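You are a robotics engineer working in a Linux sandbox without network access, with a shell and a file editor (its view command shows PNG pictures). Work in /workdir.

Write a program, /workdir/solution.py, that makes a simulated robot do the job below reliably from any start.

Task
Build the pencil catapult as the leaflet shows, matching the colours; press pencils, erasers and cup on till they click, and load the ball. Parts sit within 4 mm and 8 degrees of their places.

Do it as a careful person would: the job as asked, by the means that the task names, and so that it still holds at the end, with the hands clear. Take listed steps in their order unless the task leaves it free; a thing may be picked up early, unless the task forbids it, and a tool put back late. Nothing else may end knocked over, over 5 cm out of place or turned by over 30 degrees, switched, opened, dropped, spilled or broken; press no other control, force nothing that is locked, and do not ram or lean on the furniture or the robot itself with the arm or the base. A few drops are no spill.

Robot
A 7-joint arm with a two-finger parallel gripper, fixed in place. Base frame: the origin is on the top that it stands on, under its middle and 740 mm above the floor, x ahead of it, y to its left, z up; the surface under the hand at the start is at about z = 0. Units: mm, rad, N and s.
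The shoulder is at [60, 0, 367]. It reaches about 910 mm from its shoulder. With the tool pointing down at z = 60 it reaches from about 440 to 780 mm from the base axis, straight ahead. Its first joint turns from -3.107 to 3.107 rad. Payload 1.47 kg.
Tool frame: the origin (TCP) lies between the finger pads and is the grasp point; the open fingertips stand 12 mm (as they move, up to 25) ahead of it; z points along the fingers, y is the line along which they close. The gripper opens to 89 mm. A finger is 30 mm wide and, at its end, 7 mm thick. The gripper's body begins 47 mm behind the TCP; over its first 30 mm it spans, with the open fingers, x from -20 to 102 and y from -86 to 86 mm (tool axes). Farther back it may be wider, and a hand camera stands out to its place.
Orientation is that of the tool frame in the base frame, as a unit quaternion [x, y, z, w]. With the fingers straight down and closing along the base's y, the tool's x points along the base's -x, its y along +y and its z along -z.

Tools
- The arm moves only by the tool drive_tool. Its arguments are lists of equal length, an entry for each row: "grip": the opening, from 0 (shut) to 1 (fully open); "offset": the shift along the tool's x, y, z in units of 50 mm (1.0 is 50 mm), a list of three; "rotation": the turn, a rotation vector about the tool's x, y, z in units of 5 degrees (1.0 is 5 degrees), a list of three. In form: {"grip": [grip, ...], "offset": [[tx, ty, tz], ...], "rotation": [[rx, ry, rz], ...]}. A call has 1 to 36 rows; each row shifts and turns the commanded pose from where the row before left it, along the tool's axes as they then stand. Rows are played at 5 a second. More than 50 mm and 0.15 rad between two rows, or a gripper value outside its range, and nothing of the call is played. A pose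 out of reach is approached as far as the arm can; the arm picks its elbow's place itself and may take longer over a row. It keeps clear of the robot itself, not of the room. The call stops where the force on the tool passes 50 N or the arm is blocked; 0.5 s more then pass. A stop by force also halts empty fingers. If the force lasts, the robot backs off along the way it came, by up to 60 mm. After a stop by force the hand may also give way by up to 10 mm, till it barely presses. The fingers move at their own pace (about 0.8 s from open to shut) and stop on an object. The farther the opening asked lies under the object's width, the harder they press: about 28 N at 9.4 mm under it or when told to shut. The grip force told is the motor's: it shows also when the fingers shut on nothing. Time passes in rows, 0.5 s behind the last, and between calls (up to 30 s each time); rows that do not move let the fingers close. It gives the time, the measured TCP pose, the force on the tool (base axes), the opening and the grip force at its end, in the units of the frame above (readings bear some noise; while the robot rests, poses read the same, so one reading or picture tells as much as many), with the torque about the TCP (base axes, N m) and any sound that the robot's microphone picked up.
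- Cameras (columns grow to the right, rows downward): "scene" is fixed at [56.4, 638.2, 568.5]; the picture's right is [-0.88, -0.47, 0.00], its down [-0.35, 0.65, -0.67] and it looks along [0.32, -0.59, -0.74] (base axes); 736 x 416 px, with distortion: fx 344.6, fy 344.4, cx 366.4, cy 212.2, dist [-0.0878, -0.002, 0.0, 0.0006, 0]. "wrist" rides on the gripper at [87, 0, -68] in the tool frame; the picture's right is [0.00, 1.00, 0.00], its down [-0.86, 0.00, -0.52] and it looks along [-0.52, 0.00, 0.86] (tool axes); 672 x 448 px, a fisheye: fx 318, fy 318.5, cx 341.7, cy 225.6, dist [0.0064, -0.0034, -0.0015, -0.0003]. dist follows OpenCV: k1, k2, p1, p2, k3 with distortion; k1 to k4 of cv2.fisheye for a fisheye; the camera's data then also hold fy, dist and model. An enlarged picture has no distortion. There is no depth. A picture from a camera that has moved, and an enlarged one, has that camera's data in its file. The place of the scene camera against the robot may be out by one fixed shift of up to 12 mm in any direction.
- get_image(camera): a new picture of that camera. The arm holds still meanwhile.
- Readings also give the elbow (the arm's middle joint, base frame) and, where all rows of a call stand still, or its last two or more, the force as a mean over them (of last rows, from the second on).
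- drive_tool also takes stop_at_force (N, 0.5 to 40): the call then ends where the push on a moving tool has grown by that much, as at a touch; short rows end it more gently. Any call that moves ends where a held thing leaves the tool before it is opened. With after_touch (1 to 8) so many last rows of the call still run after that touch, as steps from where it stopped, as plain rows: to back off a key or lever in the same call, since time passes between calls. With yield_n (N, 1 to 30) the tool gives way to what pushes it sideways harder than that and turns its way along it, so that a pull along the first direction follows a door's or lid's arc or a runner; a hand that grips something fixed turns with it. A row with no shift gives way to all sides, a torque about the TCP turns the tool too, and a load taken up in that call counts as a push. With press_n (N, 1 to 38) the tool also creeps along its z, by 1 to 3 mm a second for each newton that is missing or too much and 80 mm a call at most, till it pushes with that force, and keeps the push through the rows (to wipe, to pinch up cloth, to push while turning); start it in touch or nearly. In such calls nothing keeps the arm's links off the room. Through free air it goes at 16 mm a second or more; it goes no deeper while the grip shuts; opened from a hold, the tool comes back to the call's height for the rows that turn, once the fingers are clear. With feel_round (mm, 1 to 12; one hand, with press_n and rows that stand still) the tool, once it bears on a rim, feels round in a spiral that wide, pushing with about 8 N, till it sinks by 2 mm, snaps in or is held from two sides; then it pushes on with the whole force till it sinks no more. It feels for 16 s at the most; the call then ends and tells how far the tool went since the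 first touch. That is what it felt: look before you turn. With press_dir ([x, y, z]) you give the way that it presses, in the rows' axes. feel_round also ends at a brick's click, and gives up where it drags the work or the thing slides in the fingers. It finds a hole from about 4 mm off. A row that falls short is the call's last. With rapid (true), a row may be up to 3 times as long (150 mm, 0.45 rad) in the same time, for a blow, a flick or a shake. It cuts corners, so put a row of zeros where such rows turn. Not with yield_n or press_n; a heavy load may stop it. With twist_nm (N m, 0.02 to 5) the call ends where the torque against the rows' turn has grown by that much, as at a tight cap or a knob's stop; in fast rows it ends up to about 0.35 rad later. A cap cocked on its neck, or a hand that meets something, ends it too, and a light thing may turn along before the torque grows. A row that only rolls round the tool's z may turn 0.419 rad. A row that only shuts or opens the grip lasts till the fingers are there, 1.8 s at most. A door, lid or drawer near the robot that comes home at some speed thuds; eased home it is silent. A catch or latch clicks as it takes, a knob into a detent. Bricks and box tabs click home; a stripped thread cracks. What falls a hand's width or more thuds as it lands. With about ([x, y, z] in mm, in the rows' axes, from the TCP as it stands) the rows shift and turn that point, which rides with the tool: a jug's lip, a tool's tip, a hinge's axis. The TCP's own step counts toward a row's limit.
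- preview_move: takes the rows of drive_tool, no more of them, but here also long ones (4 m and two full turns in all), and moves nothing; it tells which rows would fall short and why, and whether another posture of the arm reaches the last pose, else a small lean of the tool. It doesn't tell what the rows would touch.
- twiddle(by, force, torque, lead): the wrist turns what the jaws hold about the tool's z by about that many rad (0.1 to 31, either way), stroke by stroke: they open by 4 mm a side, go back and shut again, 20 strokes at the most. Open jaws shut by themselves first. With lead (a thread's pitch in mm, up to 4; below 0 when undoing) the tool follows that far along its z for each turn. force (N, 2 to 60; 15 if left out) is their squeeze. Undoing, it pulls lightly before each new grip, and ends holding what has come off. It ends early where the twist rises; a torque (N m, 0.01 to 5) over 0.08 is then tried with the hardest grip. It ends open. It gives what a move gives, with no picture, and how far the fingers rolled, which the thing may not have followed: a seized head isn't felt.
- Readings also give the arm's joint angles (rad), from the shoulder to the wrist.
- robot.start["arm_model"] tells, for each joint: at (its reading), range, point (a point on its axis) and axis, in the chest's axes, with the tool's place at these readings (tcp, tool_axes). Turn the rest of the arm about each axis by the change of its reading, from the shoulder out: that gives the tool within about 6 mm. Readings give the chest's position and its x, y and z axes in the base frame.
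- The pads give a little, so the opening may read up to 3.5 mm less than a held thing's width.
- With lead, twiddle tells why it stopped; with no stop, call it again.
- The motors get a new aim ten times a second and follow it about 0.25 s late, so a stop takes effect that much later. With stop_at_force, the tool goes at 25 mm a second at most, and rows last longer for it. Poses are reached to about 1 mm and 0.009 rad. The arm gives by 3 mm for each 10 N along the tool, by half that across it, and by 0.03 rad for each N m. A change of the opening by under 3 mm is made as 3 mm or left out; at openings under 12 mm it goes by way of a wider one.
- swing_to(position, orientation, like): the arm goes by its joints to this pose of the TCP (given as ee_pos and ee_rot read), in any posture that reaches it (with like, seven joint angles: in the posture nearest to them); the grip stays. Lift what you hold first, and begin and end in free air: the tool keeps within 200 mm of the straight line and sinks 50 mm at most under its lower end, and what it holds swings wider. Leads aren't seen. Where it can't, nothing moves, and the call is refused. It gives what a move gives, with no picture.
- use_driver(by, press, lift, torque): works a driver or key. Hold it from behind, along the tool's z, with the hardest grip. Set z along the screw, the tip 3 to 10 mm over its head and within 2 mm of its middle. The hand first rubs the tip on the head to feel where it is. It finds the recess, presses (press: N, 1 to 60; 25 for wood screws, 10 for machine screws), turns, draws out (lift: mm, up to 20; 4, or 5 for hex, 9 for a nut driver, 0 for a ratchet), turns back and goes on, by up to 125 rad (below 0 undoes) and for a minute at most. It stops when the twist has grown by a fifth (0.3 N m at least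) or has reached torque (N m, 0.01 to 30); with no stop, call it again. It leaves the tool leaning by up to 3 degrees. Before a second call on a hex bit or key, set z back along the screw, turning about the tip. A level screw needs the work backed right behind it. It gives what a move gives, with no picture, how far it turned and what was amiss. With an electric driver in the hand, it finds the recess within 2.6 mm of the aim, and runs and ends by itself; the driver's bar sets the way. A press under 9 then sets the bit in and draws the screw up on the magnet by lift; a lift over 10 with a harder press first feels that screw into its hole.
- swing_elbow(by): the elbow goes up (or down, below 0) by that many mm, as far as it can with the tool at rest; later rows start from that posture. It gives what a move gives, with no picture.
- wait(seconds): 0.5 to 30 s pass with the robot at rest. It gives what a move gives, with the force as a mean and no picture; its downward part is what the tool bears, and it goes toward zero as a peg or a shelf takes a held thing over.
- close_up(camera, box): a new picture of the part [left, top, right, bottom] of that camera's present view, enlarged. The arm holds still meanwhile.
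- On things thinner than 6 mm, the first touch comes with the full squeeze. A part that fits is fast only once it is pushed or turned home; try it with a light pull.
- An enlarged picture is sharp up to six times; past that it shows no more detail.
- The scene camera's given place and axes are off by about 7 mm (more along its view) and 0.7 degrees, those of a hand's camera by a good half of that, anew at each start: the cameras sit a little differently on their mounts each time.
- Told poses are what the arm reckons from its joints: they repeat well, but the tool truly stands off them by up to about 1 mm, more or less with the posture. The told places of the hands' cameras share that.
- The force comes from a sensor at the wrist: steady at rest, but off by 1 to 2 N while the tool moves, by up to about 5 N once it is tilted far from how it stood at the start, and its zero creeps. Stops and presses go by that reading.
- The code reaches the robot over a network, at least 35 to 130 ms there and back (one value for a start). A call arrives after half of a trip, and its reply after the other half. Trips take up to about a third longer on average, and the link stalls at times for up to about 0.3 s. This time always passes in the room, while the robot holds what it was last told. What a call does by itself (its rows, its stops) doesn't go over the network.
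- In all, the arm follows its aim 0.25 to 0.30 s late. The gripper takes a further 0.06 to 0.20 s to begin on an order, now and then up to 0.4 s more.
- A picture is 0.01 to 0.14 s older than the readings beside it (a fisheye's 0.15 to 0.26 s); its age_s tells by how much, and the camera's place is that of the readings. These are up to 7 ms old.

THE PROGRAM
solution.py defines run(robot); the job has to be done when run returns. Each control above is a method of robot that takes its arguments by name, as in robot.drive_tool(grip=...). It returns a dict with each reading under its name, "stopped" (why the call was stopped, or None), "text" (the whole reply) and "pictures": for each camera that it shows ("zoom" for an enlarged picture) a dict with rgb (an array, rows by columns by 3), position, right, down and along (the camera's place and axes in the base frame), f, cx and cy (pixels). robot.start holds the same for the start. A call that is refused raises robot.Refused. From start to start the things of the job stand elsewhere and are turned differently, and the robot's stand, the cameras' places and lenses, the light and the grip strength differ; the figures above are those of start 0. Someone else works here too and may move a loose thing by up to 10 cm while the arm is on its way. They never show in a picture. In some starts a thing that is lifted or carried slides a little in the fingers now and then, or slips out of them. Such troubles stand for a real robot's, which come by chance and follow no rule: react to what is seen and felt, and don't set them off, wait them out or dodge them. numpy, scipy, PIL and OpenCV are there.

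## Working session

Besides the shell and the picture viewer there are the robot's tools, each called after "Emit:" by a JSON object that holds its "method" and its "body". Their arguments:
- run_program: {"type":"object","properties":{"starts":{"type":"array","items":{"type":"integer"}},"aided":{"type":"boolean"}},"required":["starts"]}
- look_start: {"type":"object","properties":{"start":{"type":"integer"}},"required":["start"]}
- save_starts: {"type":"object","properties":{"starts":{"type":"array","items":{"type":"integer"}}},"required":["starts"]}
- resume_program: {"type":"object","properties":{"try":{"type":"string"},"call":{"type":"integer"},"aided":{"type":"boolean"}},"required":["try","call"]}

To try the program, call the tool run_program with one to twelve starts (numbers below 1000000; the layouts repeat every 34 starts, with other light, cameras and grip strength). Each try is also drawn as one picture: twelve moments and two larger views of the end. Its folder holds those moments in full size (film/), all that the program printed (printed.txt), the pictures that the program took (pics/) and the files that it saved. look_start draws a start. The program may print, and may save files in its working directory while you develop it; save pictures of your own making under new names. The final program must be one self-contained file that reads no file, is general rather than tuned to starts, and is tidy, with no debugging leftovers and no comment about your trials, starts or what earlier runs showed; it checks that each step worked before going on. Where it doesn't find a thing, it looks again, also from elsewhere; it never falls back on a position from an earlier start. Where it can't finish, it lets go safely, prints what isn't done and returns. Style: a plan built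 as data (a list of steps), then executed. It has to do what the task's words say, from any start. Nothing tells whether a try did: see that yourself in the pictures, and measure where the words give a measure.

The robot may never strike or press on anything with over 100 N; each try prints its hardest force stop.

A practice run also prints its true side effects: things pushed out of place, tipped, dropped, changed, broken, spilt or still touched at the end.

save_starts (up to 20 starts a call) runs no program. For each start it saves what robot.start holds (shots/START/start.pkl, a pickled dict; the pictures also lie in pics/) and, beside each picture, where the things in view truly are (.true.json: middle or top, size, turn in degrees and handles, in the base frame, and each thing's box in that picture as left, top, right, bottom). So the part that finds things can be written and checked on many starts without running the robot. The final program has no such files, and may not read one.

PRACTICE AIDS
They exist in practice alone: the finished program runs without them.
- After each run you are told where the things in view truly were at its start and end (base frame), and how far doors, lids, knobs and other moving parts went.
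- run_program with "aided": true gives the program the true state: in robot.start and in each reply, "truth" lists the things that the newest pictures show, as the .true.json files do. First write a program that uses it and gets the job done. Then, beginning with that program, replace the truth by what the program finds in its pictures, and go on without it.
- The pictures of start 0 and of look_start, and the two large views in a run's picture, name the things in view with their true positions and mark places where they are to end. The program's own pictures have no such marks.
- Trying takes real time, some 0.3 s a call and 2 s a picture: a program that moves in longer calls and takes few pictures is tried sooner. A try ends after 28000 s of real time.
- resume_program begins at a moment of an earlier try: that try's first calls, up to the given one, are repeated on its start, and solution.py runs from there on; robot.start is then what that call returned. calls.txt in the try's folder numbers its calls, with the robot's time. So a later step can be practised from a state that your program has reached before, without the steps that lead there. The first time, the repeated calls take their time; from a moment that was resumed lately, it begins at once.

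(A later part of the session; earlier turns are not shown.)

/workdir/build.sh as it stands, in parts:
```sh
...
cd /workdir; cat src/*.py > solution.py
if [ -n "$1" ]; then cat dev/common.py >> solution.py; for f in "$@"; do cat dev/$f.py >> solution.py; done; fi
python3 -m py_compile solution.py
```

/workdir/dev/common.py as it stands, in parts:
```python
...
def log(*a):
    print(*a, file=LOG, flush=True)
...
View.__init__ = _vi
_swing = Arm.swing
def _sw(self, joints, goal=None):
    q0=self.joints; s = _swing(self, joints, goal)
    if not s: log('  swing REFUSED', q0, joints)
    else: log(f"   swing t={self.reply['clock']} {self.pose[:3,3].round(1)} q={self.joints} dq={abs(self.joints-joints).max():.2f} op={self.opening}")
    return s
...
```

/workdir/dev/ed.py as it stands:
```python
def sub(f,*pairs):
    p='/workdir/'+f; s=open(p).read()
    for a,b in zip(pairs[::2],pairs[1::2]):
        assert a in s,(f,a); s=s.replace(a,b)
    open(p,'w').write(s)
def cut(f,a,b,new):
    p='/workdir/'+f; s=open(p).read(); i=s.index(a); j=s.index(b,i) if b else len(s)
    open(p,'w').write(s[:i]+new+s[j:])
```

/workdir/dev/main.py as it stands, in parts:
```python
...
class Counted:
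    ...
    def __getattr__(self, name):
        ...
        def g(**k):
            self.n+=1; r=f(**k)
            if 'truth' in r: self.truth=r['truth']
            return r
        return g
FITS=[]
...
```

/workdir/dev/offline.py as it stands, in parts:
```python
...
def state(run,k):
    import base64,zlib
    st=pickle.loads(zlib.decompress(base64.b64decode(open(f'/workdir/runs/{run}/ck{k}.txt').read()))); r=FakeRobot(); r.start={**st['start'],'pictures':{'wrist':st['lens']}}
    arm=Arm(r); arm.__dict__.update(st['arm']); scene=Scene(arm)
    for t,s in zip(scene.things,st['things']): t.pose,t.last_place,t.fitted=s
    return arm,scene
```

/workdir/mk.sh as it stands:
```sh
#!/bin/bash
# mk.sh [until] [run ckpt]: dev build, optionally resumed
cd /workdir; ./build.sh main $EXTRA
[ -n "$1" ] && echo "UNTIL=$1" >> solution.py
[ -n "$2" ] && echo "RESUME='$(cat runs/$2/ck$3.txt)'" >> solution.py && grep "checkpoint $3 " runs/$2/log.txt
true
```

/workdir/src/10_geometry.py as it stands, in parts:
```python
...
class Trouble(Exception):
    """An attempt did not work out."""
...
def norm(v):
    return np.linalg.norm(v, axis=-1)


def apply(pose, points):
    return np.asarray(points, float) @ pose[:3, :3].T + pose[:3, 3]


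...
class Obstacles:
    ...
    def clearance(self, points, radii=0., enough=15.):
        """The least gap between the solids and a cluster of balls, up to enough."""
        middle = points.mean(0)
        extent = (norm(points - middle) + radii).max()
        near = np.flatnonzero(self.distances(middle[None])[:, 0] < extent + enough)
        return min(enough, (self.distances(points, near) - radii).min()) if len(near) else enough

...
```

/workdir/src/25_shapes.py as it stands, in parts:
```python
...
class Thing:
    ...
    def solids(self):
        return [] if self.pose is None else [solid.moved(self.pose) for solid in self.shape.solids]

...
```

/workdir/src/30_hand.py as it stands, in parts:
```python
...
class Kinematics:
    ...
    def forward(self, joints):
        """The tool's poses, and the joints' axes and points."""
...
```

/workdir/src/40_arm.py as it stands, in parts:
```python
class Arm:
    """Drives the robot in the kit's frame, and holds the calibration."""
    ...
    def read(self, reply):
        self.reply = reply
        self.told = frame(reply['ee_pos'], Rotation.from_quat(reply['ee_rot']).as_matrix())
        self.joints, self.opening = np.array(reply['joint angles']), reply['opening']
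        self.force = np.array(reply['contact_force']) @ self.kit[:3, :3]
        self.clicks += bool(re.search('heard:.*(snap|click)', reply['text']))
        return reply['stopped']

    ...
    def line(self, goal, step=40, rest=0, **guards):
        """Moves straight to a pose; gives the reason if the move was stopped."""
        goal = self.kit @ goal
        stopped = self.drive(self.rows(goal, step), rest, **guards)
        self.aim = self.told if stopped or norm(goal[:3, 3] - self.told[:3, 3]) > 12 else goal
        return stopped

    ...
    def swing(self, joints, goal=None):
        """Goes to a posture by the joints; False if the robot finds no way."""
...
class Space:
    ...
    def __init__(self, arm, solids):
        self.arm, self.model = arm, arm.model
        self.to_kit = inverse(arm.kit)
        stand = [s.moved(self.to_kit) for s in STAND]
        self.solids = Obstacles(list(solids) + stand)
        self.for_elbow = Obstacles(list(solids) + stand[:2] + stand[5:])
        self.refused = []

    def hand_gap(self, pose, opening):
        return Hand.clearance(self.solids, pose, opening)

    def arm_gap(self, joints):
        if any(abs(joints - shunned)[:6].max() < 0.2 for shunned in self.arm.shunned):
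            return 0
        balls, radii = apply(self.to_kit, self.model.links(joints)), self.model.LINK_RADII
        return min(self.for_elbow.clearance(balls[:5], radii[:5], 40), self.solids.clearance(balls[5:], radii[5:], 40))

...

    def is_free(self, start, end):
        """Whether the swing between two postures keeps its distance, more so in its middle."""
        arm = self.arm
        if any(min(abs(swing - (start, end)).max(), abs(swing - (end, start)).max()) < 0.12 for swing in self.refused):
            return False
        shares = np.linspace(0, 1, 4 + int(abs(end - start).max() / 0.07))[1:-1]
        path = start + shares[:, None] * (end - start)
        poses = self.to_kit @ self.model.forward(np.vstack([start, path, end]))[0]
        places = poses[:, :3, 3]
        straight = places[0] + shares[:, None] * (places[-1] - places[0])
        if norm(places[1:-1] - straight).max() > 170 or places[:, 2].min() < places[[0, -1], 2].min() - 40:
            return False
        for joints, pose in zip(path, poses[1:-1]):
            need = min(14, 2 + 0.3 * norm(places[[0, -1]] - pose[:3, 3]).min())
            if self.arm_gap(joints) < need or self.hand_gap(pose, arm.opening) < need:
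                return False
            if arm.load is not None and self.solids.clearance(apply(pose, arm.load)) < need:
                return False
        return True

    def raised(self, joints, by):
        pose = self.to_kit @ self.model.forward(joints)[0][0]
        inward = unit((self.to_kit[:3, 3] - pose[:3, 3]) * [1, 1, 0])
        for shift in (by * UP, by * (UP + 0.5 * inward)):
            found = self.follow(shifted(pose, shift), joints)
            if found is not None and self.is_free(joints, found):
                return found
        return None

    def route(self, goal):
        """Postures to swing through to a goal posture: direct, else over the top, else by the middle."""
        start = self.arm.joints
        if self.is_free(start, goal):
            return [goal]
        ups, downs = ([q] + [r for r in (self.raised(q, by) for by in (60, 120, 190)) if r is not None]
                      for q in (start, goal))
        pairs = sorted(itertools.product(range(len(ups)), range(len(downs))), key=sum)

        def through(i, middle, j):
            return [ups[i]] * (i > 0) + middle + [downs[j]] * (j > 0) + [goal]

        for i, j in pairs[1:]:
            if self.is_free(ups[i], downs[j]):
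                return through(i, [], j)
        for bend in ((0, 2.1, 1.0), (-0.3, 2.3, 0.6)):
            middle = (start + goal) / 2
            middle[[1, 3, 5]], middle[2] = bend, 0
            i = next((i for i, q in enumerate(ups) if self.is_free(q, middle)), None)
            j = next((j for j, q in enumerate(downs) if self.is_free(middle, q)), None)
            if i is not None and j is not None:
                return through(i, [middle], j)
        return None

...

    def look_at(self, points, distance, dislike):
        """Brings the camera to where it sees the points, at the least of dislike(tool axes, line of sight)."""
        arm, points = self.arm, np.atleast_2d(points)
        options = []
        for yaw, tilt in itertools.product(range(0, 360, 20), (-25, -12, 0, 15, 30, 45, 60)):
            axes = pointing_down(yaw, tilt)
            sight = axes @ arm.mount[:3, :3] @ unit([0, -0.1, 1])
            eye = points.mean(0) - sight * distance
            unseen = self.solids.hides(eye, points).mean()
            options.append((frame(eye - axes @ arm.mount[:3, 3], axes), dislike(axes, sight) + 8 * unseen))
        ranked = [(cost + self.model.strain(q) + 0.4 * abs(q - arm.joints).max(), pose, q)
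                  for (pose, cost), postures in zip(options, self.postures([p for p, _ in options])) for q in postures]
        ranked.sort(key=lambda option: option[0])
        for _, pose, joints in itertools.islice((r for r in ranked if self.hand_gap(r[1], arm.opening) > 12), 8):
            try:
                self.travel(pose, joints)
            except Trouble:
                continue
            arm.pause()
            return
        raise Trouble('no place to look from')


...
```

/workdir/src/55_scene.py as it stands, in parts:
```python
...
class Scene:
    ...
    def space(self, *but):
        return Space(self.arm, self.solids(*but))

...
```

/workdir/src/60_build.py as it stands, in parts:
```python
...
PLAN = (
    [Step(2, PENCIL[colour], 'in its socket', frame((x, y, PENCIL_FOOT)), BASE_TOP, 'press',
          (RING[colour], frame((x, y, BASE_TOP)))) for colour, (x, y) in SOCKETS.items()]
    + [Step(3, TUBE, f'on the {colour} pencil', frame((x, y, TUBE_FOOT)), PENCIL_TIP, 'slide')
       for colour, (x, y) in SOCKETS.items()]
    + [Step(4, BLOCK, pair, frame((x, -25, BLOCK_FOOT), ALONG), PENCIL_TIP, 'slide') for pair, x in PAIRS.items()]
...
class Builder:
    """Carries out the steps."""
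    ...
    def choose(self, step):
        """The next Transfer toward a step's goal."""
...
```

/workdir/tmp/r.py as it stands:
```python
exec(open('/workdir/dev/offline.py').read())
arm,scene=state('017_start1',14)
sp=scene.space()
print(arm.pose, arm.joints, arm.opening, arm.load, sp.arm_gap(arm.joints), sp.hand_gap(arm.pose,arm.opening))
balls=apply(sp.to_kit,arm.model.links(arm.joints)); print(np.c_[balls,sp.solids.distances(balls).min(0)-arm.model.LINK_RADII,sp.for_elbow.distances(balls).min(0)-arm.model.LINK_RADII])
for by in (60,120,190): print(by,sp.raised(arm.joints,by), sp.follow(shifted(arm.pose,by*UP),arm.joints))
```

```bash
cd /workdir; cat >> tmp/r.py <<'E'
b=Builder(arm,scene); step=PLAN[14]; tr=b.choose(step); st=tr.pick
print(st.joints, sp.arm_gap(st.joints), sp.hand_gap(st.above,arm.opening), st.above[:3,3])
start=arm.joints; goal=st.joints
ups, downs = ([q] + [r for r in (sp.raised(q, by) for by in (60, 120, 190)) if r is not None] for q in (start, goal))
print(np.array(downs))
def why(start,end):
    shares = np.linspace(0, 1, 4 + int(abs(end - start).max() / 0.07))[1:-1]
    path = start + shares[:, None] * (end - start)
    poses = sp.to_kit @ sp.model.forward(np.vstack([start, path, end]))[0]
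    places = poses[:, :3, 3]
    straight = places[0] + shares[:, None] * (places[-1] - places[0])
    return norm(places[1:-1] - straight).max().round(), (places[[0, -1], 2].min()-places[:, 2].min()).round(), min(sp.arm_gap(q) for q in path), min(sp.hand_gap(p,24) for p in poses)
for u in ups:
    print([why(u,d) for d in downs])
print(arm.kit, arm.model.range)
E
python3 tmp/r.py | tail -20; grep -n "REFUSED" -B2 runs/01[2-7]*/log.txt | cut -c1-200 | uniq | head -40
```

```text
190 [ 0.32 -0.41  0.09  2.75  1.65  1.13  0.85] [ 0.32 -0.41  0.09  2.75  1.65  1.13  0.85]
[ 1.8   0.75 -0.06  1.99 -1.82  0.88  2.4 ] 17.2320084413239 15.0 [-176.06  185.33   84.7 ]
[[ 1.8   0.75 -0.06  1.99 -1.82  0.88  2.4 ]
 [ 1.79  0.58 -0.06  2.06 -1.76  0.87  2.29]
 [ 1.79  0.43 -0.06  2.11 -1.68  0.85  2.15]
 [ 1.79  0.27 -0.06  2.13 -1.57  0.85  1.97]]
[(np.float64(242.0), np.float64(36.0), np.float64(21.54035182393362), np.float64(-10.509742142692211)), (np.float64(238.0), np.float64(73.0), np.float64(20.941836962985704), np.float64(-8.69818772415212)), (np.float64(231.0), np.float64(77.0), np.float64(23.992249586767045), np.float64(-4.983680868517213)), (np.float64(221.0), np.float64(55.0), np.float64(22.530763296861508), np.float64(-0.8555268566632495))]
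[(np.float64(223.0), np.float64(12.0), np.float64(21.771261350390773), np.float64(-9.76887382247834)), (np.float64(221.0), np.float64(46.0), np.float64(20.843245188379754), np.float64(-8.670128577746965)), (np.float64(216.0), np.float64(85.0), np.float64(24.298416731078333), np.float64(-3.0579387787988406)), (np.float64(208.0), np.float64(85.0), np.float64(22.519561904343732), np.float64(12.097603277785176))]
[(np.float64(202.0), np.float64(0.0), np.float64(22.008732363752642), np.float64(-8.747845119355361)), (np.float64(202.0), np.float64(18.0), np.float64(20.86300187090461), np.float64(-4.091971460550166)), (np.float64(199.0), np.float64(55.0), np.float64(24.618772419481502), np.float64(6.759085196627103)), (np.float64(193.0), np.float64(100.0), np.float64(22.537083413402073), 15.0)]
[(np.float64(181.0), np.float64(0.0), np.float64(22.246694710005798), np.float64(-1.1870515736881933)), (np.float64(182.0), np.float64(0.0), np.float64(20.993630711729196), np.float64(9.255362194493857)), (np.float64(181.0), np.float64(20.0), np.float64(24.9506663830376), 15.0), (np.float64(177.0), np.float64(61.0), np.float64(22.69662720743932), 15.0)]
[[  1.    -0.     0.   282.07]
 [  0.     1.     0.   394.57]
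 [  0.     0.     1.     0.32]
 [  0.     0.     0.     1.  ]] [[-3.05  3.05]
 [-2.02  2.06]
 [-3.05  3.05]
 [-0.05  3.16]
 [-3.05  3.05]
 [-1.66  3.11]
 [-3.05  3.05]]
runs/017_start1/log.txt-12-   drive t=626.5 n=1 {'stop_at_force': 20} [-109.8 -114.8   62. ] F=[-0.8 -0.8  0.1] op=12.0 g=21.9 
runs/017_start1/log.txt-13-   drive t=627.3 n=1  [-110.2 -115.1   87.3] F=[-1.1 -1.6  0.2] op=12.0 g=21.9 
runs/017_start1/log.txt:14:  swing REFUSED [ 0.81  0.15  0.28  2.71  0.4   0.47 -2.52] [0.37 0.06 0.03 2.75 1.87 1.19 0.32]
runs/017_start1/log.txt-15-   swing t=628.6 [-110.  -116.   147.3] q=[ 0.8  -0.08  0.28  2.71  0.38  0.7  -2.48] dq=0.01 op=12.0
runs/017_start1/log.txt:16:  swing REFUSED [ 0.8  -0.08  0.28  2.71  0.38  0.7  -2.48] [0.36 0.32 0.02 2.68 1.92 1.25 0.14]
--
runs/017_start1/log.txt-41-   swing t=691.2 [ 40.9 -75.1 358. ] q=[ 0.31 -0.41  0.1   2.75  1.66  1.13  0.85] dq=0.01 op=24.4
runs/017_start1/log.txt-42-   swing t=694.4 [-131.5  145.6  179.6] q=[ 1.87  0.78 -0.02  2.07  1.36 -0.97 -0.62] dq=0.04 op=24.4
runs/017_start1/log.txt:43:  swing REFUSED [ 1.87  0.78 -0.02  2.07  1.36 -0.97 -0.62] [ 1.91  0.95 -0.05  2.01  1.29 -0.98 -0.48]
runs/017_start1/log.txt-44-   swing t=695.3 [-131.2  145.3  179.4] q=[ 1.87  0.78 -0.02  2.07  1.35 -0.97 -0.62] dq=0.04 op=24.4
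runs/017_start1/log.txt:45:  swing REFUSED [ 1.87  0.78 -0.02  2.07  1.35 -0.97 -0.62] [ 1.91  0.95 -0.05  2.01  1.29 -0.98 -0.48]
runs/017_start1/log.txt-46-   swing t=696.2 [-131.2  145.3  179.4] q=[ 1.87  0.78 -0.02  2.07  1.35 -0.97 -0.62] dq=0.04 op=24.4
runs/017_start1/log.txt:47:  swing REFUSED [ 1.87  0.78 -0.02  2.07  1.35 -0.97 -0.62] [ 1.91  0.95 -0.05  2.01  1.29 -0.98 -0.48]
runs/017_start1/log.txt-48-   swing t=697.2 [-131.2  145.3  179.4] q=[ 1.87  0.78 -0.02  2.07  1.35 -0.97 -0.62] dq=0.04 op=24.4
runs/017_start1/log.txt:49:  swing REFUSED [ 1.87  0.78 -0.02  2.07  1.35 -0.97 -0.62] [ 1.91  0.95 -0.05  2.01  1.29 -0.98 -0.48]
runs/017_start1/log.txt-50-   swing t=698.1 [-131.2  145.3  179.4] q=[ 1.87  0.78 -0.02  2.07  1.35 -0.97 -0.62] dq=0.04 op=24.4
runs/017_start1/log.txt:51:  swing REFUSED [ 1.87  0.78 -0.02  2.07  1.35 -0.97 -0.62] [ 1.91  0.95 -0.05  2.01  1.29 -0.98 -0.48]
runs/017_start1/log.txt-52-   swing t=699.1 [-131.2  145.3  179.4] q=[ 1.87  0.78 -0.02  2.07  1.35 -0.97 -0.62] dq=0.04 op=24.4
runs/017_start1/log.txt:53:  swing REFUSED [ 1.87  0.78 -0.02  2.07  1.35 -0.97 -0.62] [ 1.91  0.95 -0.05  2.01  1.29 -0.98 -0.48]
runs/017_start1/log.txt-54-   swing t=700.0 [-131.2  145.3  179.4] q=[ 1.87  0.78 -0.02  2.07  1.35 -0.97 -0.62] dq=0.04 op=24.4
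runs/017_start1/log.txt:55:  swing REFUSED [ 1.87  0.78 -0.02  2.07  1.35 -0.97 -0.62] [ 1.91  0.95 -0.05  2.01  1.29 -0.98 -0.48]
runs/017_start1/log.txt-56-   swing t=701.0 [-131.2  145.3  179.4] q=[ 1.87  0.78 -0.02  2.07  1.35 -0.97 -0.62] dq=0.04 op=24.4
runs/017_start1/log.txt:57:  swing REFUSED [ 1.87  0.78 -0.02  2.07  1.35 -0.97 -0.62] [ 1.91  0.95 -0.05  2.01  1.29 -0.98 -0.48]
runs/017_start1/log.txt-58-   swing t=701.9 [-131.2  145.3  179.4] q=[ 1.87  0.78 -0.02  2.07  1.35 -0.97 -0.62] dq=0.04 op=24.4
runs/017_start1/log.txt:59:  swing REFUSED [ 1.87  0.78 -0.02  2.07  1.35 -0.97 -0.62] [ 1.91  0.95 -0.05  2.01  1.29 -0.98 -0.48]
runs/017_start1/log.txt-60-   swing t=702.8 [-131.2  145.3  179.4] q=[ 1.87  0.78 -0.02  2.07  1.35 -0.97 -0.62] dq=0.04 op=24.4
runs/017_start1/log.txt:61:  swing REFUSED [ 1.87  0.78 -0.02  2.07  1.35 -0.97 -0.62] [ 1.91  0.95 -0.05  2.01  1.29 -0.98 -0.48]
runs/017_start1/log.txt-62-   swing t=703.8 [-131.2  145.3  179.4] q=[ 1.87  0.78 -0.02  2.07  1.35 -0.97 -0.62] dq=0.04 op=24.4
runs/017_start1/log.txt:63:  swing REFUSED [ 1.87  0.78 -0.02  2.07  1.35 -0.97 -0.62] [ 1.91  0.95 -0.05  2.01  1.29 -0.98 -0.48]
runs/017_start1/log.txt-64-   swing t=704.7 [-131.2  145.3  179.4] q=[ 1.87  0.78 -0.02  2.07  1.35 -0.97 -0.62] dq=0.04 op=24.4
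runs/017_start1/log.txt:65:  swing REFUSED [ 1.87  0.78 -0.02  2.07  1.35 -0.97 -0.62] [ 1.91  0.95 -0.05  2.01  1.29 -0.98 -0.48]
runs/017_start1/log.txt-66-  TROUBLE no free way to the next pose
runs/017_start1/log.txt-67-  plan  green eraser at [-165.  190.   19.] axis [-0.67 -0.74 -0.01] c=5.0 op=31.4 pick z[ 0.68  0.56 -0.48] place z[-0.35 -0.35 -0.87] x[ 0.61  0.61 -0.5 ] held [-2. -0. 34
runs/017_start1/log.txt:68:  swing REFUSED [ 1.87  0.78 -0.02  2.07  1.35 -0.97 -0.62] [ 1.91  0.95 -0.05  2.01  1.29 -0.98 -0.48]
runs/017_start1/log.txt-69-   swing t=706.4 [-131.2  145.3  179.4] q=[ 1.87  0.78 -0.02  2.07  1.35 -0.97 -0.62] dq=0.04 op=24.4
runs/017_start1/log.txt:70:  swing REFUSED [ 1.87  0.78 -0.02  2.07  1.35 -0.97 -0.62] [ 1.91  0.95 -0.05  2.01  1.29 -0.98 -0.48]
runs/017_start1/log.txt-71-   swing t=707.4 [-131.2  145.3  179.4] q=[ 1.87  0.78 -0.02  2.07  1.35 -0.97 -0.62] dq=0.04 op=24.4
runs/017_start1/log.txt:72:  swing REFUSED [ 1.87  0.78 -0.02  2.07  1.35 -0.97 -0.62] [ 1.91  0.95 -0.05  2.01  1.29 -0.98 -0.48]
runs/017_start1/log.txt-73-   swing t=708.3 [-131.2  145.3  179.4] q=[ 1.87  0.78 -0.02  2.07  1.35 -0.97 -0.62] dq=0.04 op=24.4
runs/017_start1/log.txt:74:  swing REFUSED [ 1.87  0.78 -0.02  2.07  1.35 -0.97 -0.62] [ 1.91  0.95 -0.05  2.01  1.29 -0.98 -0.48]
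```

```bash
cd /workdir; cat > tmp/e.py <<'E'
exec(open('dev/ed.py').read())
sub('src/40_arm.py',"        self.refused = []\n","")
cut('src/40_arm.py',"    def is_free(self, start, end):","    def raised(",'''    def path(self, start, end):
        """Postures along the swing between two, with the tool's poses."""
        joints = np.linspace(start, end, 4 + int(abs(end - start).max() / 0.07))
        return joints, self.to_kit @ self.model.forward(joints)[0]

    def is_free(self, start, end):
        """Whether the swing between two postures keeps its distance, more so in its middle."""
        arm, (path, poses) = self.arm, self.path(start, end)
        for k in sorted(range(1, len(path) - 1), key=lambda k: k % 4):
            need = min(14, 2 + 0.3 * norm(poses[[0, -1], :3, 3] - poses[k, :3, 3]).min())
            if self.arm_gap(path[k]) < need or self.hand_gap(poses[k], arm.opening) < need:
                return False
            if arm.load is not None and self.solids.clearance(apply(poses[k], arm.load)) < need:
                return False
        return True

    def is_direct(self, start, end):
        """Whether the tool stays near enough to the straight line for the robot to make the swing in one."""
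        places = self.path(start, end)[1][:, :3, 3]
        return (norm(places - np.linspace(places[0], places[-1], len(places))).max() < 150
                and places[:, 2].min() > places[[0, -1], 2].min() - 35)

''')
cut('src/40_arm.py',"        for bend in ((0, 2.1, 1.0)","    def look_at(",'''        dice = np.random.default_rng(0)
        for scatter in np.linspace(0, 1, 30):
            middle = (start + goal) / 2
            middle[[1, 2, 3, 5]] = 0, 0, 2.0, 1.0
            middle += scatter * dice.uniform(-1, 1, 7) * (0.5, 0.5, 0.2, 0.5, 1, 0.7, 1.5)
            middle = np.clip(middle, *(self.model.range + (0.15, -0.15)).T)
            i = next((i for i, q in enumerate(ups) if self.is_free(q, middle)), None)
            j = None if i is None else next((j for j, q in enumerate(downs) if self.is_free(middle, q)), None)
            if j is not None:
                return through(i, [middle], j)
        return None

    def move(self, joints, pose=None):
        """Swings to a posture, in parts if need be; False if the robot cannot get there."""
        arm = self.arm
        if self.is_direct(arm.joints, joints) and arm.swing(joints, pose):
            return True
        if abs(joints - arm.joints).max() > 0.6:
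            return self.move((arm.joints + joints) / 2) and self.move(joints, pose)
        pose, start = self.to_kit @ self.model.forward(joints)[0][0] if pose is None else pose, arm.pose
        if not arm.line(pose) and norm(arm.pose - pose)[:3].max() < 3:
            return True
        arm.line(start)
        if abs(joints - arm.joints)[:6].max() > 0.12:
            arm.shunned.append((joints, 0.6 * abs(joints - arm.joints)[:6].max()))
        return False

    def travel(self, pose, joints):
        """Goes to a pose by a free route, and by another one if the robot refuses a part of it."""
        for _ in range(4):
            route = self.route(joints) if self.arm_gap(joints) > 0 else None
            if route is None:
                break
            if all(self.move(stop, pose if stop is joints else None) for stop in route):
                return
        if abs(joints - self.arm.joints)[:6].max() > 0.25:
            self.arm.shunned.append((joints, 0.15))
        raise Trouble('no free way to the next pose')

''')
sub('src/40_arm.py',"any(abs(joints - shunned)[:6].max() < 0.2 for shunned in self.arm.shunned)","any(abs(joints - shunned)[:6].max() < reach for shunned, reach in self.arm.shunned)")
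sub('dev/common.py',"_swing = Arm.swing\n","_swing = Arm.swing\nLASTERR=['']\n","log('  swing REFUSED', q0, joints)","log('  swing REFUSED', q0, joints, LASTERR[0])")
sub('dev/main.py',"            self.n+=1; r=f(**k)\n","            self.n+=1\n            try: r=f(**k)\n            except self.Refused as e: LASTERR[0]=str(e); raise\n")
E
python3 tmp/e.py; cat > tmp/r.py <<'E'
exec(open('/workdir/dev/offline.py').read())
import time
arm,scene=state('017_start1',14)
sp=scene.space()
b=Builder(arm,scene); step=PLAN[14]; tr=b.choose(step); st=tr.pick
t=time.time(); print(np.array(sp.route(st.joints)), time.time()-t)
E
python3 tmp/r.py;  ./mk.sh 19 017_start1 14
```

```text
[[ 0.31 -0.19  0.1   2.76  1.75  1.15  0.58]
 [ 1.79  0.27 -0.06  2.13 -1.57  0.85  1.97]
 [ 1.8   0.75 -0.06  1.99 -1.82  0.88  2.4 ]] 0.10539603233337402
== checkpoint 14 call 483 t=688.8
```

Emit:
{"method": "resume_program", "body": {"try": "017_start1", "call": 483}}

```text
start 1: the program ran to its end; ended at 1231 s after 393 calls; force stops 0; side effects: none; picture: runs/019_start1/film.png
truly, at the start (base frame, mm): black spacer tube middle [268.0, 711.0, 29.0], turned -116.0 degrees; black spacer tube middle [324.0, 80.0, 29.0], turned 150.0 degrees; black spacer tube middle [373.0, 60.0, 29.0], turned -113.0 degrees; black spacer tube middle [290.0, 755.0, 18.0], turned -36.0 degrees; notched bearing block middle [384.0, 345.0, 20.0], turned 103.0 degrees; white keeper bar middle [233.0, 600.0, 24.0], turned -90.0 degrees; notched bearing block middle [308.0, 190.0, 20.0], turned -90.0 degrees; white keeper bar middle [233.0, 190.0, 24.0], turned -90.0 degrees; throwing arm middle [166.0, 400.0, 30.0], turned -90.0 degrees; cork ball middle [229.0, 52.0, 22.0], turned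 -170.0 degrees; red jumbo pencil middle [378.0, 575.0, 63.0], turned -90.0 degrees; red cap eraser middle [210.0, 120.0, 19.0], turned 172.0 degrees; yellow jumbo pencil middle [378.0, 215.0, 63.0], turned -90.0 degrees; yellow cap eraser middle [66.0, 676.0, 8.0], turned 179.0 degrees; green jumbo pencil middle [378.0, 155.0, 63.0], turned -90.0 degrees; green cap eraser middle [116.0, 586.0, 19.0], turned 168.0 degrees
truly, at the end (base frame, mm): black spacer tube middle [319.0, 397.0, 47.0], turned 97.0 degrees; black spacer tube middle [319.0, 342.0, 47.0], turned 142.0 degrees; black spacer tube middle [247.0, 341.0, 47.0], turned -93.0 degrees; notched bearing block middle [247.0, 369.0, 74.0], turned 90.0 degrees; white keeper bar middle [248.0, 370.0, 87.0], turned -90.0 degrees; notched bearing block middle [319.0, 369.0, 74.0], turned -90.0 degrees; white keeper bar middle [319.0, 369.0, 87.0], turned -90.0 degrees; throwing arm middle [283.0, 394.0, 80.0], turned -90.0 degrees; cork ball middle [285.0, 477.0, 103.0], turned -97.0 degrees; red cap eraser middle [247.0, 398.0, 111.0], turned 121.0 degrees; yellow jumbo pencil middle [247.0, 342.0, 66.0], turned -165.0 degrees; yellow cap eraser middle [247.0, 342.0, 111.0], turned -166.0 degrees; green cap eraser middle [319.0, 398.0, 111.0], turned 120.0 degrees; blue cap eraser middle [319.0, 342.0, 111.0], turned -90.0 degrees; orange throwing cup middle [283.0, 479.0, 94.0], turned -164.0 degrees; catapult base middle [283.0, 395.0, 42.0], turned -90.0 degrees
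lution.py", line 1657, in pick_up
    scene.measure(thing, self.look_down_at(thing, pick))
    ~~~~~~~~~~~~~^^^^^^^^^^^^^^^^^^^^^^^^^^^^^^^^^^^^^^^
  File "solution.py", line 1544, in measure
    raise Trouble(f'the {shape.name} is not where it was')
<run_path>.Trouble: the ball is not where it was
```

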